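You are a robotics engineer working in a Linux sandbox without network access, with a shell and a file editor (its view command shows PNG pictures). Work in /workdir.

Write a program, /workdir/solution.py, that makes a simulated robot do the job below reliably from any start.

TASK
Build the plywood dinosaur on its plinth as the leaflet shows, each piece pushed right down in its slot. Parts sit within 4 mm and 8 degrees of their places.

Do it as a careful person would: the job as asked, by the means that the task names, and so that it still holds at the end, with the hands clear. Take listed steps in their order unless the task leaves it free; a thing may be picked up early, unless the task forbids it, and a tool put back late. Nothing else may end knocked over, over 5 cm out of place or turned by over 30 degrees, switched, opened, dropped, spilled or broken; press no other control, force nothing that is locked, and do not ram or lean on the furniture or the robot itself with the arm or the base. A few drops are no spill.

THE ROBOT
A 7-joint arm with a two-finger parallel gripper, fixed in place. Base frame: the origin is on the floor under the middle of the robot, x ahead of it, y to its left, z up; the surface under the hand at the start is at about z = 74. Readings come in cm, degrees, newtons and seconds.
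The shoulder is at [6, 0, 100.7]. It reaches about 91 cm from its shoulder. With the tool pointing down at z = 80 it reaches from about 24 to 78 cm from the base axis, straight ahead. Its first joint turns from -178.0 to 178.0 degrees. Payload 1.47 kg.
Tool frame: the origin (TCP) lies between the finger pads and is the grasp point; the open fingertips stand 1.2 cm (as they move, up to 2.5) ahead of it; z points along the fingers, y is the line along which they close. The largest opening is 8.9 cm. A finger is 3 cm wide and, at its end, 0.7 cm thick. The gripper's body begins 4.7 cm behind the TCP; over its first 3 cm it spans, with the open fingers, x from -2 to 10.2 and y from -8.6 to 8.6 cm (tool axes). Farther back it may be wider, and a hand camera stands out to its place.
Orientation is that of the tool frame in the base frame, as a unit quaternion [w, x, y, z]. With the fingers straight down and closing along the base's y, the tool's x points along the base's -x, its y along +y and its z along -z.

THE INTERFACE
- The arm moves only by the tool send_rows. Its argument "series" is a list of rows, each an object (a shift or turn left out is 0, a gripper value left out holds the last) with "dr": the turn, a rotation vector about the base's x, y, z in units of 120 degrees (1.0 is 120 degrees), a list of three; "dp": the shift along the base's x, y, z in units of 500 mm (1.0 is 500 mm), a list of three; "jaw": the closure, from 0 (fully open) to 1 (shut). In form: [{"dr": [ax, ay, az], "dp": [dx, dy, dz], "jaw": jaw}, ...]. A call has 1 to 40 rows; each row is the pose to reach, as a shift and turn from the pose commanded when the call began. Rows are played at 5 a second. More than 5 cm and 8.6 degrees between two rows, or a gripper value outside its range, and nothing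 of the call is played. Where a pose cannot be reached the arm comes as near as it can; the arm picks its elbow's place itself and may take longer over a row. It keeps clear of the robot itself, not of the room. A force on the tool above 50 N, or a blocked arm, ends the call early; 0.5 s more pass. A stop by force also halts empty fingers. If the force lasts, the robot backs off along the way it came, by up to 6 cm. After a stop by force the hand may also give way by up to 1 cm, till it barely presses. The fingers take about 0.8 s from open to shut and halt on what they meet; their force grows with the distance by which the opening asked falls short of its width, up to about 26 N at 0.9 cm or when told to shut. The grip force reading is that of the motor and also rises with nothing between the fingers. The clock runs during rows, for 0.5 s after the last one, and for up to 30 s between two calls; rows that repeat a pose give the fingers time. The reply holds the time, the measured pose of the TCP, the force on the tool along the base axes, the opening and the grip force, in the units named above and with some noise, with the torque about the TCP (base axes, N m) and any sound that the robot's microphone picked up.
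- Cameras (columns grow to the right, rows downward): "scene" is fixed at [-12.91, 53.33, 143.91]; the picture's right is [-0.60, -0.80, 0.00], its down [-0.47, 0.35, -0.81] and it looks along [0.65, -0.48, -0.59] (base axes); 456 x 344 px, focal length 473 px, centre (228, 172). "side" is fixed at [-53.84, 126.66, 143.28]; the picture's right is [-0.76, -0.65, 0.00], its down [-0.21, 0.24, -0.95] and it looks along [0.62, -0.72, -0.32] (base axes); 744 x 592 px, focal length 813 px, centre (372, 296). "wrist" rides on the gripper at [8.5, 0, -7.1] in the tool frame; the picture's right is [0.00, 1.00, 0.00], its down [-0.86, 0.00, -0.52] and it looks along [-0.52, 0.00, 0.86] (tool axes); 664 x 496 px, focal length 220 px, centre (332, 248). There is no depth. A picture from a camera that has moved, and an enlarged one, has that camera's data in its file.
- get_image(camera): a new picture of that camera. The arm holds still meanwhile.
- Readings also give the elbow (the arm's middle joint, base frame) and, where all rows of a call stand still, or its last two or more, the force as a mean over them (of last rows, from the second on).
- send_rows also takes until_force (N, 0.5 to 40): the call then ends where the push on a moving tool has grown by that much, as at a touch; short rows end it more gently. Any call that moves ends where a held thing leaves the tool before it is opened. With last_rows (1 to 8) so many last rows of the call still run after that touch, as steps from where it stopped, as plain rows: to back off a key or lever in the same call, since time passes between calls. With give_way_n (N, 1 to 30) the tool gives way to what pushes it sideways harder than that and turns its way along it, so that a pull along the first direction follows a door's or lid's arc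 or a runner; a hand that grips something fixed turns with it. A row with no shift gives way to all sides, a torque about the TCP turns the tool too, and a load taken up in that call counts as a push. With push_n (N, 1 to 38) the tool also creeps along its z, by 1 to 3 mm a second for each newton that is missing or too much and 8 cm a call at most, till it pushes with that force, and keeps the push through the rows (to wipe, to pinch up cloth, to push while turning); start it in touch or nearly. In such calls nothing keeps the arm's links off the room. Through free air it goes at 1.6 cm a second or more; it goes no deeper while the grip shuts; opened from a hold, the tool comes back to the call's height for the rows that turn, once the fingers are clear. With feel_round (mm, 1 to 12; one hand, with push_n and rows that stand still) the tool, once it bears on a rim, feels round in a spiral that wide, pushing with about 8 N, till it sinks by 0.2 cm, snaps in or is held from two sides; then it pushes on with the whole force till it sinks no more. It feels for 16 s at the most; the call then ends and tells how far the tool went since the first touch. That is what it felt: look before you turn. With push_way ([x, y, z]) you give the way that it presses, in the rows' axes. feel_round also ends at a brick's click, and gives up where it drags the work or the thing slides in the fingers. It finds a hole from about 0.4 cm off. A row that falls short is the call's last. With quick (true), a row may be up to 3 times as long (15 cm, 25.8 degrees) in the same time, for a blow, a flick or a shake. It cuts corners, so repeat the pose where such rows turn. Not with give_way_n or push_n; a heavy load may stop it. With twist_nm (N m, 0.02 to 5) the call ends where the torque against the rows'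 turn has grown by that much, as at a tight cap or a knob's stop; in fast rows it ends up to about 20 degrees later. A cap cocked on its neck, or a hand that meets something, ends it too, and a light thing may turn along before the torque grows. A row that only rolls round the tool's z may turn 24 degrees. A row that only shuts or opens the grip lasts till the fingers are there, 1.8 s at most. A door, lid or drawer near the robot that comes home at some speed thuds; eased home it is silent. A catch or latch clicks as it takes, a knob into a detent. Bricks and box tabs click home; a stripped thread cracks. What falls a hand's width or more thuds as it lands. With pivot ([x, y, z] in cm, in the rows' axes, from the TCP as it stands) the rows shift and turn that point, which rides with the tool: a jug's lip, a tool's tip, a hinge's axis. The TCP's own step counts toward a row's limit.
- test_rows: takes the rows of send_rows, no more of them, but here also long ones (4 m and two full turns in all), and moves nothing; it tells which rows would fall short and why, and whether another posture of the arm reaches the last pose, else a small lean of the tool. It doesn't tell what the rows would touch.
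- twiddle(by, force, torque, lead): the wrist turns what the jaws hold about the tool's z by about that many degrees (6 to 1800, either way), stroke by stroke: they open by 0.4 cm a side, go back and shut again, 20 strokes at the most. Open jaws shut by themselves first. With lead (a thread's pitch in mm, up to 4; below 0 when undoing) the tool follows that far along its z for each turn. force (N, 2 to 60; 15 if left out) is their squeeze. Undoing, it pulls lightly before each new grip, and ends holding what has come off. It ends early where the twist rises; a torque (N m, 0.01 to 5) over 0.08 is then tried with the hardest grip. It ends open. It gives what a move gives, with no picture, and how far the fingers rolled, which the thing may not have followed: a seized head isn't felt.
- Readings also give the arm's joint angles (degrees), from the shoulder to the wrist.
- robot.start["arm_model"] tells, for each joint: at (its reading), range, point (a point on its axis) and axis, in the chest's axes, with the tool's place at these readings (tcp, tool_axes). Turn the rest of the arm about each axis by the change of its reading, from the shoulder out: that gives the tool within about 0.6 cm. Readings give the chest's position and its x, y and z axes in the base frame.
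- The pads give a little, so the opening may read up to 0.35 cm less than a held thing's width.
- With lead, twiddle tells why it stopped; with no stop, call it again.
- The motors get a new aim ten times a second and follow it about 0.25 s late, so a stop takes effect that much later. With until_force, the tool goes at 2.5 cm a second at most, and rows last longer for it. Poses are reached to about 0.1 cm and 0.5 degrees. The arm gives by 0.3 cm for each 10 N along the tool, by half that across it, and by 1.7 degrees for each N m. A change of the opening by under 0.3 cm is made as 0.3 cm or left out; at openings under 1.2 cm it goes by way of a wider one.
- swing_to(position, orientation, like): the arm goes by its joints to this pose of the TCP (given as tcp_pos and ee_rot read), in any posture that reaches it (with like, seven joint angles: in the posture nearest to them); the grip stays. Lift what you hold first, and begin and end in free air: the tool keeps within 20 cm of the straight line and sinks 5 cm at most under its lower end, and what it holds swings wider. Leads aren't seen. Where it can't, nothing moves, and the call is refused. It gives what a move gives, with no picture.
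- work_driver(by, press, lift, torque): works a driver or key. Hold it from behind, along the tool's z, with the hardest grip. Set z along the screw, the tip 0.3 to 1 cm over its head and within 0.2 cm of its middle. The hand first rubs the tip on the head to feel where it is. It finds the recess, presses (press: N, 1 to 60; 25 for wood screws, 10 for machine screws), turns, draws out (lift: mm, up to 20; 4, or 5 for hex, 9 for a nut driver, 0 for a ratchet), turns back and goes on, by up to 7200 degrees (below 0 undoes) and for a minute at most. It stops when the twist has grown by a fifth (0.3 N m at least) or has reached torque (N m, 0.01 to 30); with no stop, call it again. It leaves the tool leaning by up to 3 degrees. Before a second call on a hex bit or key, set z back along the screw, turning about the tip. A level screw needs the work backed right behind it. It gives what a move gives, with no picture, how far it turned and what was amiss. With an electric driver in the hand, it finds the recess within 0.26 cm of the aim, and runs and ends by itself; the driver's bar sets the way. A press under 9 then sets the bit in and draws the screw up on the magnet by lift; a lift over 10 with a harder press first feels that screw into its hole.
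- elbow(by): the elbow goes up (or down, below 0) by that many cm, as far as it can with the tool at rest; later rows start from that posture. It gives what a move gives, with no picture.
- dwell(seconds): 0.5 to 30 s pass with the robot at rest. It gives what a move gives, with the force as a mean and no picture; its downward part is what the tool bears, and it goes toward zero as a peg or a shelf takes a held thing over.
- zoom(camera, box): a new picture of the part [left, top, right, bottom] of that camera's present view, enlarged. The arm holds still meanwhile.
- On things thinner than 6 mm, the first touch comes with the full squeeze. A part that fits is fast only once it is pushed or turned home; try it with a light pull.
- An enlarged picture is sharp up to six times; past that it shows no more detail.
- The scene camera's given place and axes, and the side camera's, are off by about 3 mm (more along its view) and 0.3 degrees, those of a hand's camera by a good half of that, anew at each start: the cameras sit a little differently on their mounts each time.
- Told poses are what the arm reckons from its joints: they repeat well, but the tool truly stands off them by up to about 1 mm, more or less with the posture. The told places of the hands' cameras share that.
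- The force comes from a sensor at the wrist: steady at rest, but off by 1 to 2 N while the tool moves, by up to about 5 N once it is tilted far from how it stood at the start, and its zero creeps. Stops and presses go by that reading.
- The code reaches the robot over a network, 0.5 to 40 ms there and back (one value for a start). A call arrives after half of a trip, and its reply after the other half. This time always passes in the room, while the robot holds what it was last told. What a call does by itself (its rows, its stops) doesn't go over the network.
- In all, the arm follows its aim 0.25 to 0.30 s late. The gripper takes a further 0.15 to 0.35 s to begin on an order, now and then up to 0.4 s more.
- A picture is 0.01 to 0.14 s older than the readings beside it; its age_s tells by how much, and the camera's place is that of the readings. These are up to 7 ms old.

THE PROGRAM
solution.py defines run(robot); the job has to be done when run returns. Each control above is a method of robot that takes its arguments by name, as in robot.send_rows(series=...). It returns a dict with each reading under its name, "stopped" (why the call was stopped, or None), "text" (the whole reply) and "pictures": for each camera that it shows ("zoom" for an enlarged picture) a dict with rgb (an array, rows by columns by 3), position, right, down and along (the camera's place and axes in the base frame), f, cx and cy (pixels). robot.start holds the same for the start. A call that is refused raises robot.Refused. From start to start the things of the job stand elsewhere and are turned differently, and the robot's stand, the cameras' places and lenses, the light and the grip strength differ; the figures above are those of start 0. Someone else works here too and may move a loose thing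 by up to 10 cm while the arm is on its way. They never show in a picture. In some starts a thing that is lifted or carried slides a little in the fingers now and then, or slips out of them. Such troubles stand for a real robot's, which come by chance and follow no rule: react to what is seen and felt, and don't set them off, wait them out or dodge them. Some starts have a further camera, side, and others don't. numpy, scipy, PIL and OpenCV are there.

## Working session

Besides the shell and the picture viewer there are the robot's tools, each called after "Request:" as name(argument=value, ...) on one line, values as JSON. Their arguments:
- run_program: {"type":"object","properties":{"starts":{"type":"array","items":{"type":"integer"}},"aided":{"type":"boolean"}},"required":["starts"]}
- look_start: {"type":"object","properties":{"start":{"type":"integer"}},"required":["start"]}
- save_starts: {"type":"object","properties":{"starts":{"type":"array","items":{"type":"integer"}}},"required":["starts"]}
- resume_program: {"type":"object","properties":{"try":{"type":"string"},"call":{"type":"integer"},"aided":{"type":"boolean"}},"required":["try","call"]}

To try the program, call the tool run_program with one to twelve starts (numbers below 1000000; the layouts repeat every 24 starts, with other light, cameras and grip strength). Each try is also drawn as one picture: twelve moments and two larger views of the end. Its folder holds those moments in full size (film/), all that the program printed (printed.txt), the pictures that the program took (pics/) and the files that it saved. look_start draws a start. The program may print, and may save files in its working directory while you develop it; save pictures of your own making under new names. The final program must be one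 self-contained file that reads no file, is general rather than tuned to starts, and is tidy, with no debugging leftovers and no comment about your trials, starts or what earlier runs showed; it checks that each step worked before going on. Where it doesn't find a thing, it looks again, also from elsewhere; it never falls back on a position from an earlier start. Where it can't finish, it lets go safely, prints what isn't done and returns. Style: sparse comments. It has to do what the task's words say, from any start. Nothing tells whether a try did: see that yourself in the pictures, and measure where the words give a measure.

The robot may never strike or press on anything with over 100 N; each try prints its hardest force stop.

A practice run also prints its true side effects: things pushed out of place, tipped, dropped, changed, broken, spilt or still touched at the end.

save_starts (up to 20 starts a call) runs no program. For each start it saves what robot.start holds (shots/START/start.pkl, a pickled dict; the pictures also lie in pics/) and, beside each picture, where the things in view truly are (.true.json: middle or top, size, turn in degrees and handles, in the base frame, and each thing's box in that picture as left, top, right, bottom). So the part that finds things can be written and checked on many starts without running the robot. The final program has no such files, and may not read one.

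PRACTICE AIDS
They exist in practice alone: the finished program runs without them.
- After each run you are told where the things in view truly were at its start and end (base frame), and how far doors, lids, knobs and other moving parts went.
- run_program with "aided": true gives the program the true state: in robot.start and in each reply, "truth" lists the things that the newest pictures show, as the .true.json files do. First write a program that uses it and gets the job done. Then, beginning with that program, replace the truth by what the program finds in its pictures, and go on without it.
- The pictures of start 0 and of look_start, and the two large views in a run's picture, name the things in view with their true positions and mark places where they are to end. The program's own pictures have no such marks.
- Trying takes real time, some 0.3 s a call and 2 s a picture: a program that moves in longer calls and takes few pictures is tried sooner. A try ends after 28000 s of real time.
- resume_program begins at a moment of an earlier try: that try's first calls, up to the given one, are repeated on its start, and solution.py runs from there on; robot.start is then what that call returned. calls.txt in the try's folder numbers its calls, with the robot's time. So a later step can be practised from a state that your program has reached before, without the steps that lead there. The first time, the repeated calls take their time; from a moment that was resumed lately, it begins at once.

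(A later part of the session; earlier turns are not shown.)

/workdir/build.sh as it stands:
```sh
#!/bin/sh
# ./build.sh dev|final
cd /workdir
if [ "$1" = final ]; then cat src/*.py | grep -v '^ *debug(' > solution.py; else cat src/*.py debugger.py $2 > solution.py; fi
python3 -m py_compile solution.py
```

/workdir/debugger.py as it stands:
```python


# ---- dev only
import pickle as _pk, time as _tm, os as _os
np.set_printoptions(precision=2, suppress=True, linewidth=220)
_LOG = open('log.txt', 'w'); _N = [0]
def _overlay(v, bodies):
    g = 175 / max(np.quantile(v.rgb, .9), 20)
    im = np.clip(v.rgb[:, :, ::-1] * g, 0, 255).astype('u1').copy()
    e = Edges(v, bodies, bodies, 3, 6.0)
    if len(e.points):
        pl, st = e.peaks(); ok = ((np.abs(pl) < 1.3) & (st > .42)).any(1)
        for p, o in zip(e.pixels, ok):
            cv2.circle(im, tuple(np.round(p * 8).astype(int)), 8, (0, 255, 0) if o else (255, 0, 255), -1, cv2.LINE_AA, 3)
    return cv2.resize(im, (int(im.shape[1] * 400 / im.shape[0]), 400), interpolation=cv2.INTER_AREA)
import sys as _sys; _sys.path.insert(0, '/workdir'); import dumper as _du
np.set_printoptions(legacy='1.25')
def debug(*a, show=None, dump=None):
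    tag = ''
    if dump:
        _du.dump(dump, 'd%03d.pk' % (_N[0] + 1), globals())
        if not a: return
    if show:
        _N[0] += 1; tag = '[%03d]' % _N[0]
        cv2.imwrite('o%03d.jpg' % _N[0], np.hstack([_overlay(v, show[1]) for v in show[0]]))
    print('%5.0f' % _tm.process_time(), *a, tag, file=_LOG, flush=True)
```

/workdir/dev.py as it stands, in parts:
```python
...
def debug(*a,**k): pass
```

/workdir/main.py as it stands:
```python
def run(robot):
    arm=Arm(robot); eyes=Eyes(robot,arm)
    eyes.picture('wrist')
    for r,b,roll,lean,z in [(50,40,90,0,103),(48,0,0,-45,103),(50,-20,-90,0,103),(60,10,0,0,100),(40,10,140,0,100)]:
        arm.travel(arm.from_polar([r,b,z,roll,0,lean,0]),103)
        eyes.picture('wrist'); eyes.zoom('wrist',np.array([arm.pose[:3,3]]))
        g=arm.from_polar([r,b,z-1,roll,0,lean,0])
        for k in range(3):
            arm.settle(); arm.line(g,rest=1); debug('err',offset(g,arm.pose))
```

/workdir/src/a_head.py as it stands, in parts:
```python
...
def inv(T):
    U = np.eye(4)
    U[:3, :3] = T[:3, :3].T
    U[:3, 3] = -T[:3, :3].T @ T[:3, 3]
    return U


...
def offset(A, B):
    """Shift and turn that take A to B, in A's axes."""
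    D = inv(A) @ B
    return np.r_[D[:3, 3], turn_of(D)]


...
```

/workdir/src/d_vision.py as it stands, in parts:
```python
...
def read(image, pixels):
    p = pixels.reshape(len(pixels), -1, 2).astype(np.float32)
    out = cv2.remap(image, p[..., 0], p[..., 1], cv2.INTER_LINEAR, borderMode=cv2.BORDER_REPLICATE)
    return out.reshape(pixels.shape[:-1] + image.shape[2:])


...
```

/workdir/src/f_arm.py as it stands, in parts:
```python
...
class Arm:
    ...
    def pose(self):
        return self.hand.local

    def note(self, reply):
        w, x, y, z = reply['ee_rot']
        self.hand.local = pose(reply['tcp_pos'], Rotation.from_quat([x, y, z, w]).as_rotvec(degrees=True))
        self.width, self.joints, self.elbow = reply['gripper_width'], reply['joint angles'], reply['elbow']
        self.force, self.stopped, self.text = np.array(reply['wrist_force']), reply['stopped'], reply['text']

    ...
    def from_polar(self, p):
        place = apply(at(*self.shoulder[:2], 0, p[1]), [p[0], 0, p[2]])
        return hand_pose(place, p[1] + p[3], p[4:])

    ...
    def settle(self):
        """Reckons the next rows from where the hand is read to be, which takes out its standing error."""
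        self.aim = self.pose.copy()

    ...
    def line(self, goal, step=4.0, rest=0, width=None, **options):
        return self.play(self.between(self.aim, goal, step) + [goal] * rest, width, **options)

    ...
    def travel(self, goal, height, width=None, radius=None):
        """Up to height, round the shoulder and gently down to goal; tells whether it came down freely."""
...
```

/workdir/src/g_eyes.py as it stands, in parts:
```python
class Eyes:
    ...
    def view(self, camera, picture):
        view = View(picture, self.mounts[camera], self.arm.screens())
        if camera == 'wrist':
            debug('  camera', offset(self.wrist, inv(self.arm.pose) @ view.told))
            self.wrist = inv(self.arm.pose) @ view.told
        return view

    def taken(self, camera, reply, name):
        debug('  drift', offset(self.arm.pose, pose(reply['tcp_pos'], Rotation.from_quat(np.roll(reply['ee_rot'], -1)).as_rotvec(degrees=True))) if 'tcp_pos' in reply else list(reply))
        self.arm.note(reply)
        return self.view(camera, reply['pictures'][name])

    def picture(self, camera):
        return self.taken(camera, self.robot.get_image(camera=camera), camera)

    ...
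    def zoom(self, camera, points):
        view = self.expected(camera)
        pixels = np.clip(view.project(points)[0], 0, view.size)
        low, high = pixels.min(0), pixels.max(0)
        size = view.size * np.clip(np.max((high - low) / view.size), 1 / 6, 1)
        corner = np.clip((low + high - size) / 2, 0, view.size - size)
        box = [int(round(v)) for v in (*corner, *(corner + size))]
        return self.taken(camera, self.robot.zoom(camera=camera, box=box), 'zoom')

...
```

Request:
run_program(starts=[4], aided=true)

```text
start 4: the program crashed; ended at 0 s after 1 calls; force stops 0; side effects: none; picture: runs/014_start4/film.png
truly, at the start (base frame, cm): dinosaur plinth middle [34.1, 50.2, 75.0], turned 114.0 degrees; narrow leg piece middle [12.2, 79.0, 78.8], turned -43.0 degrees; wide leg piece middle [20.6, 71.1, 78.8], turned -43.0 degrees; backbone piece middle [22.5, 28.9, 79.4], turned -39.0 degrees; head piece middle [4.5, 49.4, 75.7], turned -51.0 degrees; small rib piece middle [3.6, 69.2, 78.3], turned -43.0 degrees; yellow back plate middle [45.8, 26.8, 77.1], turned -51.0 degrees; yellow back plate middle [54.8, 24.4, 77.1], turned -51.0 degrees; large rib piece middle [7.9, 74.1, 79.0], turned -43.0 degrees; orange back plate middle [50.5, 21.0, 77.7], turned -51.0 degrees; orange back plate middle [50.1, 30.3, 77.7], turned -51.0 degrees; large rib piece middle [16.3, 66.2, 79.0], turned -43.0 degrees; orange back plate middle [59.5, 18.5, 77.7], turned -51.0 degrees; orange back plate middle [59.1, 27.8, 77.7], turned -51.0 degrees; small rib piece middle [11.7, 61.6, 78.3], turned -43.0 degrees; yellow back plate middle [55.2, 15.1, 77.1], turned -51.0 degrees
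truly, at the end (base frame, cm): dinosaur plinth middle [34.1, 50.2, 75.0], turned 114.0 degrees; narrow leg piece middle [12.2, 79.0, 78.8], turned -43.0 degrees; wide leg piece middle [20.6, 71.1, 78.8], turned -43.0 degrees; backbone piece middle [22.5, 28.9, 79.4], turned -39.0 degrees; head piece middle [4.5, 49.4, 75.7], turned -51.0 degrees; small rib piece middle [3.6, 69.2, 78.3], turned -43.0 degrees; yellow back plate middle [45.8, 26.8, 77.1], turned -51.0 degrees; yellow back plate middle [54.8, 24.4, 77.1], turned -51.0 degrees; large rib piece middle [7.9, 74.1, 79.0], turned -43.0 degrees; orange back plate middle [50.5, 21.0, 77.7], turned -51.0 degrees; orange back plate middle [50.1, 30.3, 77.7], turned -51.0 degrees; large rib piece middle [16.3, 66.2, 79.0], turned -43.0 degrees; orange back plate middle [59.5, 18.5, 77.7], turned -51.0 degrees; orange back plate middle [59.1, 27.8, 77.7], turned -51.0 degrees; small rib piece middle [11.7, 61.6, 78.3], turned -43.0 degrees; yellow back plate middle [55.2, 15.1, 77.1], turned -51.0 degrees
Traceback (most recent call last):
  File "solution.py", line 1156, in run
    eyes.picture('wrist')
    ~~~~~~~~~~~~^^^^^^^^^
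  File "solution.py", line 722, in picture
    return self.taken(camera, self.robot.get_image(camera=camera), camera)
           ~~~~~~~~~~^^^^^^^^^^^^^^^^^^^^^^^^^^^^^^^^^^^^^^^^^^^^^^^^^^^^^
  File "solution.py", line 718, in taken
    self.arm.note(reply)
    ~~~~~~~~~~~~~^^^^^^^
  File "solution.py", line 594, in note
    w, x, y, z = reply['ee_rot']
                 ~~~~~^^^^^^^^^^
KeyError: 'ee_rot'
```

```bash
cd /workdir && python3 - <<'E'
s=open('/workdir/src/g_eyes.py').read()
a=s.index('    def taken(');b=s.index('    def picture(')
s=s[:a]+s[b:]
s=s.replace("self.taken(camera, self.robot.get_image(camera=camera), camera)","self.view(camera, self.robot.get_image(camera=camera)['pictures'][camera])")
s=s.replace("self.taken(camera, self.robot.zoom(camera=camera, box=box), 'zoom')","self.view(camera, self.robot.zoom(camera=camera, box=box)['pictures']['zoom'])")
open('/workdir/src/g_eyes.py','w').write(s)
E
./build.sh dev main.py
```

```text
(no output)
```

Request:
run_program(starts=[4], aided=true)

```text
start 4: the program crashed; ended at 22 s after 20 calls; force stops 3, the hardest at 65 N; side effects: none; picture: runs/015_start4/film.png
truly, at the start (base frame, cm): dinosaur plinth middle [34.1, 50.2, 75.0], turned 114.0 degrees; narrow leg piece middle [12.2, 79.0, 78.8], turned -43.0 degrees; wide leg piece middle [20.6, 71.1, 78.8], turned -43.0 degrees; backbone piece middle [22.5, 28.9, 79.4], turned -39.0 degrees; head piece middle [4.5, 49.4, 75.7], turned -51.0 degrees; small rib piece middle [3.6, 69.2, 78.3], turned -43.0 degrees; yellow back plate middle [45.8, 26.8, 77.1], turned -51.0 degrees; yellow back plate middle [54.8, 24.4, 77.1], turned -51.0 degrees; large rib piece middle [7.9, 74.1, 79.0], turned -43.0 degrees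; orange back plate middle [50.5, 21.0, 77.7], turned -51.0 degrees; orange back plate middle [50.1, 30.3, 77.7], turned -51.0 degrees; large rib piece middle [16.3, 66.2, 79.0], turned -43.0 degrees; orange back plate middle [59.5, 18.5, 77.7], turned -51.0 degrees; orange back plate middle [59.1, 27.8, 77.7], turned -51.0 degrees; small rib piece middle [11.7, 61.6, 78.3], turned -43.0 degrees; yellow back plate middle [55.2, 15.1, 77.1], turned -51.0 degrees
truly, at the end (base frame, cm): dinosaur plinth middle [34.1, 50.2, 75.0], turned 114.0 degrees; narrow leg piece middle [12.2, 79.0, 78.8], turned -43.0 degrees; wide leg piece middle [20.6, 71.1, 78.8], turned -43.0 degrees; backbone piece middle [22.5, 28.9, 79.4], turned -39.0 degrees; head piece middle [4.5, 49.4, 75.7], turned -51.0 degrees; small rib piece middle [3.6, 69.2, 78.3], turned -43.0 degrees; yellow back plate middle [45.8, 26.8, 77.1], turned -51.0 degrees; yellow back plate middle [54.8, 24.4, 77.1], turned -51.0 degrees; large rib piece middle [7.9, 74.1, 79.0], turned -43.0 degrees; orange back plate middle [50.5, 21.0, 77.7], turned -51.0 degrees; orange back plate middle [50.1, 30.3, 77.7], turned -51.0 degrees; large rib piece middle [16.3, 66.2, 79.0], turned -43.0 degrees; orange back plate middle [59.5, 18.5, 77.7], turned -51.0 degrees; orange back plate middle [59.1, 27.8, 77.7], turned -51.0 degrees; small rib piece middle [11.7, 61.6, 78.3], turned -43.0 degrees; yellow back plate middle [55.2, 15.1, 77.1], turned -51.0 degrees
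Traceback (most recent call last):
  File "solution.py", line 1153, in run
    arm.travel(arm.from_polar([r,b,z,roll,0,lean,0]),103)
    ~~~~~~~~~~^^^^^^^^^^^^^^^^^^^^^^^^^^^^^^^^^^^^^^^^^^^
  File "solution.py", line 696, in travel
    raise Trouble('the arm was held up on its way: %s' % (self.stopped or 'out of reach'))
<run_path>.Trouble: the arm was held up on its way: stopped in row 7: the force on the tool passed its limit at 50 N (the readings are from after the stop); the commanded pose is now the measured one
```

```bash
cd /workdir; grep -v play runs/015*/log.txt; cat runs/015*/pics/000_wrist.json; echo; cat runs/015*/pics/001_wrist.json
```

```text
    0   camera [-0.    0.    0.01 -0.02 -0.02  0.01] 
    0   camera [-0.04  0.02 -0.01 -0.01  0.05  0.13] 
    0   camera [ 0.03  0.01 -0.04  0.    0.    0.06] 
    0 err [ 0.08 -0.09  0.05 -0.05 -0.1  -0.46] 
    0 err [-0.03  0.04  0.03 -0.05 -0.1   0.16] 
    0 err [-0.04  0.04 -0.08 -0.05 -0.1   0.05] 
    0   camera [ 0.06  0.11  0.07  0.16 -0.05 -0.1 ] 
    0   camera [-0.03 -0.01  0.    0.01  0.   -0.04] 
    0 err [ 0.07 -0.01  0.    0.06  0.03  0.15] 
    0 err [-0.03 -0.01 -0.08 -0.21  0.03 -0.09] 
    0 err [-0.02 -0.01  0.05  0.45  0.03 -0.19] 
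    0   camera [ 0.08 -0.12 -0.01 -0.16 -0.07 -0.07] 
    0   camera [-0.   -0.01 -0.    0.   -0.   -0.02] 
    0 err [-2.66  0.51 -0.85  3.35  3.61 -7.57] 
    0 err [-2.94  0.46 -0.86  3.8   2.38 -6.26] 
    0 err [-2.97  0.36 -0.97  4.26  2.71 -6.83] 
{"position": [3.87, 42.68, 112.61], "right": [0.0007, 1.0, 0.0009], "down": [0.8566, -0.0011, 0.5161], "along": [0.5161, 0.0005, -0.8566], "f": 220.3, "cx": 332.0, "cy": 248.0, "age_s": 0.047}
{"position": [3.88, 42.68, 112.6], "right": [0.001, 1.0, 0.0008], "down": [0.8564, -0.0013, 0.5164], "along": [0.5164, 0.0002, -0.8564], "f": 220.3, "cx": 332.0, "cy": 248.0, "age_s": 0.03}
```

```bash
cd /workdir; ls runs/015*/film | tr '\n' ' '; grep -v camera runs/015*/log.txt | sed -n 15,21p | cut -c1-200; python3 - <<'E'
import cv2,glob,numpy as np
im=cv2.imread(glob.glob('/workdir/runs/015*/film.png')[0]);cv2.imwrite('/workdir/v/a.png',im[400:])
E
```

```text
00_0s.png 01_0s.png 02_6s.png 03_6s.png 04_6s.png 05_11s.png 06_11s.png 07_17s.png 08_17s.png 09_17s.png 10_22s.png 11_22s.png     0 play 18 {} None off [0.4  2.73 0.01] F [-11.3  37.4   1.2] w 8.82 None 
    0 play 3 {} None off [0.43 2.67 0.85] F [-0.6  1.2 -1. ] w 8.89 stopped in row 2: the force on the tool passed its limit at 65 N (the readings are from after the stop); the commanded pose is now t
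    0 err [-2.66  0.51 -0.85  3.35  3.61 -7.57] 
    0 play 3 {} None off [0.58 2.92 0.86] F [-13.3  40.1   8.8] w 8.89 None 
    0 err [-2.94  0.46 -0.86  3.8   2.38 -6.26] 
    0 play 2 {} None off [0.68 2.91 0.97] F [-1.5  1.8  0.5] w 8.89 stopped in row 2: the force on the tool passed its limit at 58 N (the readings are from after the stop); the commanded pose is now t
    0 err [-2.97  0.36 -0.97  4.26  2.71 -6.83] 
```

View /workdir/v/a.png

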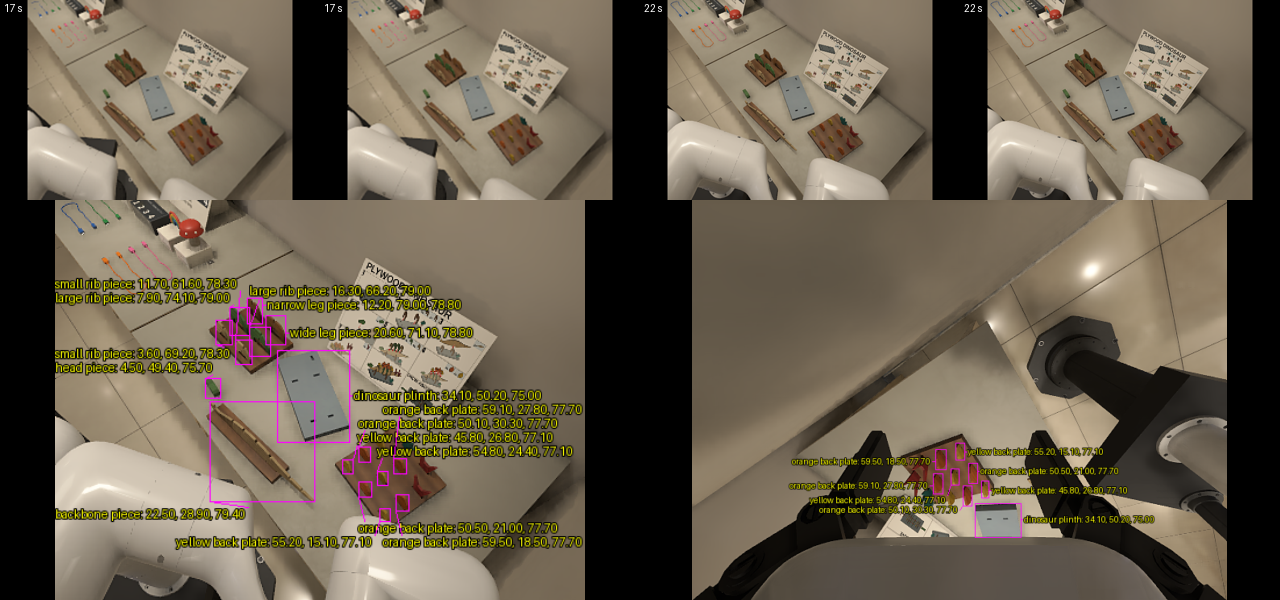

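```bash
cd /workdir
cat > main.py <<'E'
def run(robot):
    arm=Arm(robot); eyes=Eyes(robot,arm)
    def look(tag):
        a=arm.pose.copy(); arm.note(robot.dwell(seconds=.5)); v=eyes.picture('wrist')
        debug('L',tag,'drift',offset(a,arm.pose),'cam',(inv(arm.pose)@v.told)[:3,3])
    look('start')
    for r,b,roll,w in [(55,60,0,8.9),(55,60,0,.6),(58,55,-30,.6),(50,50,90,.6)]:
        arm.travel(arm.from_polar([r,b,93,roll,0,0,0]),103,w)
        look((r,b,roll,w))
        for k in range(1,7):
            g=arm.from_polar([r,b,93-k*.8,roll,0,0,0])
            if k in(1,2,3,5): arm.settle()
            arm.line(g,.3,until_force=4); debug('L err',k,offset(g,arm.pose))
        look('low')
E
./build.sh dev main.py
```

```text
(no output)
```

Request:
run_program(starts=[4], aided=true)

```text
start 4: the program ran to its end; ended at 69 s after 50 calls; force stops 0; side effects: none; picture: runs/016_start4/film.png
truly, at the start (base frame, cm): dinosaur plinth middle [34.1, 50.2, 75.0], turned 114.0 degrees; narrow leg piece middle [12.2, 79.0, 78.8], turned -43.0 degrees; wide leg piece middle [20.6, 71.1, 78.8], turned -43.0 degrees; backbone piece middle [22.5, 28.9, 79.4], turned -39.0 degrees; head piece middle [4.5, 49.4, 75.7], turned -51.0 degrees; small rib piece middle [3.6, 69.2, 78.3], turned -43.0 degrees; yellow back plate middle [45.8, 26.8, 77.1], turned -51.0 degrees; yellow back plate middle [54.8, 24.4, 77.1], turned -51.0 degrees; large rib piece middle [7.9, 74.1, 79.0], turned -43.0 degrees; orange back plate middle [50.5, 21.0, 77.7], turned -51.0 degrees; orange back plate middle [50.1, 30.3, 77.7], turned -51.0 degrees; large rib piece middle [16.3, 66.2, 79.0], turned -43.0 degrees; orange back plate middle [59.5, 18.5, 77.7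], turned -51.0 degrees; orange back plate middle [59.1, 27.8, 77.7], turned -51.0 degrees; small rib piece middle [11.7, 61.6, 78.3], turned -43.0 degrees; yellow back plate middle [55.2, 15.1, 77.1], turned -51.0 degrees
truly, at the end (base frame, cm): dinosaur plinth middle [34.1, 50.2, 75.0], turned 114.0 degrees; narrow leg piece middle [12.2, 79.0, 78.8], turned -43.0 degrees; wide leg piece middle [20.6, 71.1, 78.8], turned -43.0 degrees; backbone piece middle [22.5, 28.9, 79.4], turned -39.0 degrees; head piece middle [4.5, 49.4, 75.7], turned -51.0 degrees; small rib piece middle [3.6, 69.2, 78.3], turned -43.0 degrees; yellow back plate middle [45.8, 26.8, 77.1], turned -51.0 degrees; yellow back plate middle [54.8, 24.4, 77.1], turned -51.0 degrees; large rib piece middle [7.9, 74.1, 79.0], turned -43.0 degrees; orange back plate middle [50.5, 21.0, 77.7], turned -51.0 degrees; orange back plate middle [50.1, 30.3, 77.7], turned -51.0 degrees; large rib piece middle [16.3, 66.2, 79.0], turned -43.0 degrees; orange back plate middle [59.5, 18.5, 77.7], turned -51.0 degrees; orange back plate middle [59.1, 27.8, 77.7], turned -51.0 degrees; small rib piece middle [11.7, 61.6, 78.3], turned -43.0 degrees; yellow back plate middle [55.2, 15.1, 77.1], turned -51.0 degrees
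```

```bash
cd /workdir; grep " L " runs/016*/log.txt | cut -c9-
```

```text
start drift [0. 0. 0. 0. 0. 0.] cam [ 8.59 -0.02 -7.14] 
(55, 60, 0, 8.9) drift [ 0.01  0.   -0.03  0.    0.    0.  ] cam [ 8.46 -0.07 -7.1 ] 
err 1 [-0.03 -0.02  0.02  0.1   0.06 -0.  ] 
err 2 [ 0.06  0.05 -0.02 -0.18 -0.37 -0.  ] 
err 3 [-0.04 -0.03  0.03  0.1   0.06 -0.  ] 
err 4 [ 0.02  0.01  0.02  0.1   0.06 -0.  ] 
err 5 [ 0.    0.02 -0.01  0.1   0.06  0.1 ] 
err 6 [-0.01 -0.02 -0.02  0.1   0.06 -0.  ] 
low drift [ 0.02  0.01 -0.02  0.    0.    0.  ] cam [ 8.42 -0.09 -7.13] 
(55, 60, 0, 0.6) drift [-0.    0.   -0.01  0.    0.    0.  ] cam [ 8.43 -0.09 -7.09] 
err 1 [-0.03  0.02  0.09  0.31 -0.08  0.1 ] 
err 2 [ 0.01  0.   -0.06 -0.07  0.35 -0.51] 
err 3 [ 0.03  0.   -0.03 -0.03 -0.41  0.1 ] 
err 4 [ 0.06  0.    0.03  0.07 -0.36  0.1 ] 
err 5 [-0.08  0.   -0.02 -0.17  0.3   0.1 ] 
err 6 [-0.03  0.02 -0.01 -0.17  0.3   0.1 ] 
low drift [ 0.    0.   -0.04  0.    0.    0.  ] cam [ 8.46 -0.05 -7.09] 
(58, 55, -30, 0.6) drift [ 0.01  0.   -0.01 -0.02  0.11  0.  ] cam [ 8.4  -0.01 -7.11] 
err 1 [-0.03  0.03 -0.02  0.31  0.19 -0.18] 
err 2 [ 0.02 -0.01  0.04 -0.11 -0.02  0.29] 
err 3 [ 0.02 -0.02  0.03 -0.22 -0.05 -0.18] 
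err 4 [ 0.04 -0.01 -0.02 -0.22 -0.05 -0.18] 
err 5 [-0.01 -0.02  0.02  0.09  0.14  0.04] 
err 6 [-0.01  0.04  0.03  0.09  0.14  0.04] 
low drift [ 0.   -0.03 -0.03  0.    0.    0.  ] cam [ 8.44 -0.02 -7.1 ] 
(50, 50, 90, 0.6) drift [-0.01 -0.01 -0.01  0.    0.    0.  ] cam [ 8.57 -0.09 -7.11] 
err 1 [-0.02 -0.    0.04 -0.04 -0.11  0.13] 
err 2 [-0.02  0.04  0.02 -0.04 -0.11  0.13] 
err 3 [ 0.04 -0.02  0.01 -0.04 -0.11 -0.38] 
err 4 [ 0.02  0.01  0.01 -0.04 -0.11 -0.38] 
err 5 [-0.02 -0.01 -0.06 -0.04 -0.11  0.13] 
err 6 [-0.05  0.02 -0.05 -0.04 -0.11  0.24] 
low drift [ 0.02 -0.01 -0.01 -0.   -0.   -0.11] cam [ 8.58 -0.09 -7.11] 
```

```bash
cd /workdir && ls && cat build.sh && wc -l src/* && cat src/a_head.py src/b_shape.py src/c_kit.py
```

```text
__pycache__
build.sh
debugger.py
dev.py
devlib.py
devmain.py
dumper.py
fitshape.py
lg.sh
main.py
mont.py
ov.py
pics
rect.py
rect2.py
runs
shapes0.py
shots
solution.py
src
start0
t1.py
t2.py
t3.py
t4.py
t5.py
tr.py
v
#!/bin/sh
# ./build.sh dev|final
cd /workdir
if [ "$1" = final ]; then cat src/*.py | grep -v '^ *debug(' > solution.py; else cat src/*.py debugger.py $2 > solution.py; fi
python3 -m py_compile solution.py
   63 src/a_head.py
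  120 src/b_shape.py
  101 src/c_kit.py
  183 src/d_vision.py
   92 src/e_find.py
  141 src/f_arm.py
   48 src/g_eyes.py
   70 src/h_grasp.py
  304 src/i_job.py
 1122 total
"""Builds the plywood dinosaur. Lengths are in cm, angles in degrees, forces in N."""
import itertools

import cv2
import numpy as np
from scipy.spatial.transform import Rotation

UP = np.array([0.0, 0.0, 1.0])


# ---------------------------------------------------------------- geometry

def unit(v):
    v = np.asarray(v, float)
    return v / (np.linalg.norm(v, axis=-1, keepdims=True) + 1e-12)


def pose(shift=(0, 0, 0), turn=(0, 0, 0)):
    T = np.eye(4)
    T[:3, :3] = Rotation.from_rotvec(np.array(turn, float), degrees=True).as_matrix()
    T[:3, 3] = shift
    return T


def at(x=0.0, y=0.0, z=0.0, yaw=0.0):
    return pose((x, y, z), (0, 0, yaw))


def inv(T):
    U = np.eye(4)
    U[:3, :3] = T[:3, :3].T
    U[:3, 3] = -T[:3, :3].T @ T[:3, 3]
    return U


def apply(T, points):
    return np.asarray(points, float) @ T[:3, :3].T + T[:3, 3]


def turn_of(T):
    return Rotation.from_matrix(T[:3, :3]).as_rotvec(degrees=True)


def offset(A, B):
    """Shift and turn that take A to B, in A's axes."""
    D = inv(A) @ B
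    return np.r_[D[:3, 3], turn_of(D)]


def heading(v):
    return float(np.degrees(np.arctan2(v[1], v[0])))


def wrap(angle):
    return (angle + 180.0) % 360.0 - 180.0


def moved(T, shift):
    U = T.copy()
    U[:3, 3] += shift
    return U


class Shape:
    """An outline in the x-z plane, extruded along y, with the mouths of slots on its top."""

    def __init__(self, outline, thick, colour=None, mouths=()):
        o = np.array(outline, float)
        if np.sum(o[:, 0] * np.roll(o[:, 1], -1) - o[:, 1] * np.roll(o[:, 0], -1)) < 0:
            o = o[::-1]
        self.outline, self.thick, self.colour = o, thick, colour
        self.low = np.array([o[:, 0].min(), -thick / 2, o[:, 1].min()])
        self.high = np.array([o[:, 0].max(), thick / 2, o[:, 1].max()])
        self.middle = (self.low + self.high) / 2
        self.corners = np.array(list(itertools.product(*zip(self.low, self.high))))
        v = np.c_[o[:, 0], np.zeros(len(o)), o[:, 1]]
        w = np.roll(v, -1, 0)
        rim = unit(np.cross(w - v, [0, -1, 0]))
        side = np.tile([0.0, 1.0, 0.0], (len(o), 1))
        half = side * thick / 2
        sharp = np.sum(rim * np.roll(rim, 1, 0), 1) < 0.9
        edges = [np.c_[v + half, w + half, rim, side, np.ones(len(o))],
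                 np.c_[v - half, w - half, rim, -side, np.ones(len(o))],
                 np.c_[v - half, v + half, rim, np.roll(rim, 1, 0), sharp]]
        for (x, y, dx, dy), (extra, deep) in itertools.product(mouths, ((0.32, 0), (0.04, 0.14))):
            c = np.array([[x + i * (dx + extra) / 2, y + j * (dy + extra) / 2, self.high[2] - deep]
                          for i, j in ((-1, -1), (1, -1), (1, 1), (-1, 1))])
            edges.append(np.c_[c, np.roll(c, -1, 0), np.tile(3 * UP, (4, 2)), np.ones(4)])
        self.edges = np.vstack(edges)
        self.rim = rim
        self.cache = {}

    def edge_points(self, step):
        """Points along all edges: place, tangent, the two faces' normals, sharpness."""
        step = 2 ** (round(2 * np.log2(max(step, 0.06))) / 2)
        if step not in self.cache:
            a, b = self.edges[:, :3], self.edges[:, 3:6]
            count = np.round(np.linalg.norm(b - a, axis=1) / step).astype(int)
            e = np.repeat(np.arange(len(a)), count)
            s = np.concatenate([(np.arange(n) + 0.5) / n for n in count if n])[:, None]
            self.cache[step] = np.c_[a[e] + s * (b - a)[e], unit(b - a)[e], self.edges[e, 6:]]
        return self.cache[step]

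    def face_points(self, step=None):
        """Points spread over all faces, with their normals."""
        size = self.high - self.low
        step = step or np.sqrt((size[0] * size[2] + size[0] * size[1]) / 160)
        if ('faces', step) not in self.cache:
            x, z = np.meshgrid(*[np.arange(self.low[i] + step / 2, self.high[i], step) for i in (0, 2)])
            flat = np.c_[x.ravel(), z.ravel()]
            flat = flat[self.contains(flat)]
            rows = [np.c_[flat[:, 0], np.full(len(flat), s * self.thick / 2), flat[:, 1],
                          np.tile([0, s, 0], (len(flat), 1))] for s in (-1, 1)]
            across = max(1, round(self.thick / step))
            for a, b, n in zip(self.outline, np.roll(self.outline, -1, 0), self.rim):
                along = round(np.linalg.norm(b - a) / step)
                for i, j in itertools.product(range(along), range(across)):
                    p = a + (b - a) * (i + 0.5) / along
                    rows.append([[p[0], ((j + 0.5) / across - 0.5) * self.thick, p[1], *n]])
            self.cache['faces', step] = np.vstack(rows)
        return self.cache['faces', step]

    def contains(self, flat):
        a, b = self.outline, np.roll(self.outline, -1, 0)
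        x, z = flat[:, :1], flat[:, 1:]
        spans = (a[:, 1] > z) != (b[:, 1] > z)
        cut = a[:, 0] + (z - a[:, 1]) * (b - a)[:, 0] / ((b - a)[:, 1] + 1e-12)
        return np.sum(spans & (x < cut), 1) % 2 == 1

    def blocks(self, points, eye):
        """Which lines from points to the eye (own axes) pass through the shape."""
        ray = eye - points + 1e-9
        s0, s1 = (self.low - points) / ray, (self.high - points) / ray
        enter = np.maximum(np.minimum(s0, s1).max(1), 0)
        leave = np.minimum(np.maximum(s0, s1).min(1), 1)
        hit = enter < leave
        if len(self.outline) > 4 and hit.any():
            p = (points + enter[:, None] * ray)[hit][:, ::2]
            d = ((leave - enter)[:, None] * ray)[hit][:, None, ::2]
            a = self.outline[None] - p[:, None]
            e = (np.roll(self.outline, -1, 0) - self.outline)[None]
            det = d[..., 0] * e[..., 1] - d[..., 1] * e[..., 0] + 1e-15
            s = (a[..., 0] * e[..., 1] - a[..., 1] * e[..., 0]) / det
            t = (a[..., 0] * d[..., 1] - a[..., 1] * d[..., 0]) / det
            hit[hit] = np.any((s > 0) & (s < 1) & (t > 0) & (t < 1), 1) | self.contains(p + d[:, 0] / 2)
        return hit


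def mirrored(half):
    return half + [(-x, z) for x, z in half[::-1] if x]


def block(length, width, height, colour=None, mouths=()):
    """A box on the table; its lowest edges are lost in shadow and left out."""
    shape = Shape([(-length / 2, 0), (length / 2, 0), (length / 2, height), (-length / 2, height)],
                  width, colour, mouths)
    shape.edges = shape.edges[np.maximum(shape.edges[:, 2], shape.edges[:, 5]) > 0]
    return shape


class Body:
    """A thing, or a bare frame, whose pose is kept relative to a parent."""

    def __init__(self, name, shape=None, parent=None, local=None):
        self.name, self.shape, self.parent = name, shape, parent
        self.local = np.eye(4) if local is None else local

    @property
    def world(self):
        return self.local if self.parent is None else self.parent.world @ self.local

    @property
    def middle(self):
        return apply(self.world, self.shape.middle)

    def put(self, parent, world):
        self.parent = parent
        self.local = world.copy() if parent is None else inv(parent.world) @ world

    def chain(self):
        return [self] + (self.parent.chain() if self.parent else [])


# ---------------------------------------------------------------- the kit

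PLY = 0.6


def notch(depth, z=0.0):
    return [(0, z + depth), (0.32, z + depth), (0.32, z + 0.14), (0.46, z)]


def leg(inner, outer, arch, shoulder):
    return Shape(mirrored([
        (0, 4.7), (arch, 4.5), (inner - 0.1, 3.4), (inner, 0.1), (inner + 0.1, 0), (outer - 0.1, 0),
        (outer, 0.1), (outer, 1.8), (outer + 0.4, 4.2), (outer + 0.4, 5), (outer - 0.1, 6.8), (shoulder, 8),
        (1.2, 8.1), (0.47, 7.97), (0.32, 7.8), (0.32, 6.4), (0, 6.4)]), PLY, 'leg')


def rib_top(z):
    return [(2.5, z - 0.4), (2.26, z - 0.32), (2.12, z - 0.44), (2.12, z - 1.3), (1.48, z - 1.3),
            (1.48, z - 0.23), (1.3, z), (0, z)]


SHAPES = {
    'narrow leg': leg(1.9, 3.3, 1.1, 2.2),
    'wide leg': leg(2.5, 4.3, 1.7, 3.0),
    'fern': Shape(mirrored([
        (0, 0), (0.8, 0), (0.9, 0.1), (0.9, 1.6), (2.2, 2.6), (2.8, 3.8), (2.8, 4.1), (2, 3.9), (1.9, 5.7),
        (0.8, 4.4), (0.6, 5.7), (0, 6.6)]), PLY, 'teal'),
    'backbone': Shape([
        (-15.9, 4.5), (-15.8, 4.6), (-14.2, 4.6), (-14.1, 4.5), (-14.1, 3.1), (-12, 3.1), (-10, 4.1),
        (-7.5, 5.6), (-5.46, 6.64), (-5.32, 6.57), (-5.32, 5.3), (-4.68, 5.3), (-4.68, 6.9), (-4.54, 7.1),
        (-2.5, 8), (-0.46, 8.48), (-0.32, 8.4), (-0.32, 7), (0.32, 7), (0.32, 8.56), (0.46, 8.7), (2.5, 9),
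        (4.54, 9), (4.68, 8.86), (4.68, 7.4), (5.32, 7.4), (5.32, 8.82), (5.46, 8.95), (7.5, 8.7),
        (9.54, 8.12), (9.68, 7.96), (9.68, 6.4), (10.32, 6.4), (10.32, 7.75), (10.46, 7.85), (13.5, 6.8),
        (16.54, 6.12), (16.68, 5.94), (16.68, 5), (17.32, 5), (17.32, 5.78), (17.46, 5.9), (20.74, 5.82),
        (20.88, 5.67), (20.88, 4.8), (21.52, 4.8), (21.52, 5.64), (21.66, 5.78), (24.7, 5.5), (24.7, 5),
        (21.7, 3.6), (18, 3.1), (14.5, 2.4), (11.7, 1.2), (9.7, 0), (7.96, 0), (7.82, 0.14), (7.82, 1.4),
        (7.18, 1.4), (7.18, 0.14), (7.04, 0), (-7.04, 0), (-7.18, 0.14), (-7.18, 1.4), (-7.82, 1.4),
        (-7.82, 0.14), (-7.96, 0), (-8.7, 0), (-11, 0.6), (-14.7, 1), (-15.9, 1.8)], PLY, 'birch'),
    'head': Shape([
        (-4.8, 0.7), (-4.5, 0.2), (-3.8, 0), (1.5, 0), (1.9, 0.7), (1.9, 2.1), (1.3, 3), (0.2, 3.4),
        (-1.2, 3.2), (-2.76, 2.32), (-4.4, 1.9), (-4.8, 1.3)], 1.84, 'green'),
    'small rib': Shape(mirrored(notch(1.4, 2.4) + [
        (1.5, 2.4), (2.2, 1.6), (2.5, 0), (3.4, 0), (4, 2.2), (4, 3), (3.2, 5.2)] + rib_top(7)), PLY, 'birch'),
    'large rib': Shape(mirrored(notch(1.4, 3.8) + [
        (1.5, 3.8), (3.1, 3), (3.4, 0), (4.3, 0), (4.9, 3.6), (4.9, 4.4), (4.1, 6.6)] + rib_top(8.4)),
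        PLY, 'green'),
    'yellow plate': Shape(mirrored(notch(1) + [
        (1.2, 0), (1.7, 2.2), (1.7, 2.5), (1.25, 3.25), (0.4, 4.3), (0, 4.5)]), PLY, 'yellow'),
    'orange plate': Shape(mirrored(notch(1) + [
        (1.2, 0), (2.1, 2.2), (2.1, 2.5), (1.6, 3.95), (0.4, 5.4), (0, 5.6)]), PLY, 'orange'),
    'tail spikes': Shape(mirrored(notch(1) + [
        (1.2, 0), (2.7, 6.05), (2.7, 6.4), (2.4, 6.3), (0.8, 3.7), (0, 3.5)]), PLY, 'red'),
    'plinth': block(29, 13, 2, 'blue', [
        (-10, 2.6, PLY, 1.4), (-10, -2.6, PLY, 1.4), (5, 3.4, PLY, 1.8), (5, -3.4, PLY, 1.8),
        (11.8, -4.2, 1.8, PLY)]),
    'rib rack': block(23.5, 17, 2, 'rack'),
    'plate rack': block(20.5, 20, 1.8, 'rack'),
    'backbone rack': block(28, 6, 1.8, 'rack'),
}

# What each rack holds: kind, x, y and the height of its foot.
STOCK = {
    'rib rack': [('narrow leg', -6, 6.5, 0.8), ('wide leg', 5.5, 6.5, 0.8),
                 ('large rib', -5.8, 0, 0.8), ('large rib', 5.8, 0, 0.8),
                 ('small rib', -5.5, -6.5, 0.8), ('small rib', 5.5, -6.5, 0.8)],
    'plate rack': [('yellow plate', -7.5, -8.25, 0.9), ('orange plate', 0, -8.25, 0.9),
                   ('yellow plate', 7.5, -8.25, 0.9), ('orange plate', -7.5, -2.75, 0.9),
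                   ('yellow plate', 0, -2.75, 0.9), ('orange plate', 7.5, -2.75, 0.9),
                   ('yellow plate', -7.5, 2.75, 0.9), ('orange plate', 0, 2.75, 0.9),
                   ('tail spikes', 7.5, 2.75, 0.9), ('fern', -3.75, 8.25, 0.9), ('tail spikes', 3.75, 8.25, 0.9)],
    'backbone rack': [('backbone', 1.2, 0, 0.9)],
}

# Mean and spread of ln(R/G), ln(B/G) and ln(G), less those of the table top.
COLOURS = {
    'blue': ((-0.09, 0.12, -0.15), (0.03, 0.035, 0.4)),
    'green': ((-0.31, -0.46, -0.7), (0.09, 0.13, 0.5)),
    'rack': ((0.26, -0.25, -0.8), (0.05, 0.07, 0.4)),
    'birch': ((0.15, -0.24, -0.45), (0.04, 0.055, 0.35)),
    'leg': ((0.35, -0.42, -0.95), (0.055, 0.09, 0.45)),
    'yellow': ((0.22, -0.87, -0.65), (0.06, 0.25, 0.5)),
    'orange': ((0.6, -0.62, -1.05), (0.1, 0.18, 0.5)),
    'red': ((0.72, -0.09, -1.45), (0.2, 0.09, 0.55)),
    'teal': ((-0.56, -0.02, -1.0), (0.18, 0.07, 0.55)),
}


def finger_tip(width):
    return np.sqrt(5.5 ** 2 - (width / 2 - 0.9) ** 2) - 3.0


def hand_screens(T, width):
    """Fingers and palm, a little oversize, as shapes that hide things from a camera."""
    w, tip = width / 2 + 0.02, finger_tip(width)
    pad = Shape([(w, tip + 0.1), (w + 0.8, tip + 0.1), (w + 0.8, tip - 3.9), (w, tip - 3.9)], 3.4)
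    link = Shape([(w + 0.5, tip - 0.6), (w + 1.5, tip - 0.6), (w + 1.5, tip - 3), (w + 2.4, tip - 3.5),
                  (w + 5.6, -5), (w + 5.6, -9), (w, -9), (w, tip - 3.5)], 2.6)
    palm = Shape([(-2.2, -4.6), (2.2, -4.6), (3.6, -10), (4, -22), (-6, -22), (-6, -8), (-2.8, -8)], 11)
    return [(palm, T)] + [(s, T @ at(yaw=a)) for s in (pad, link) for a in (90, -90)]
```

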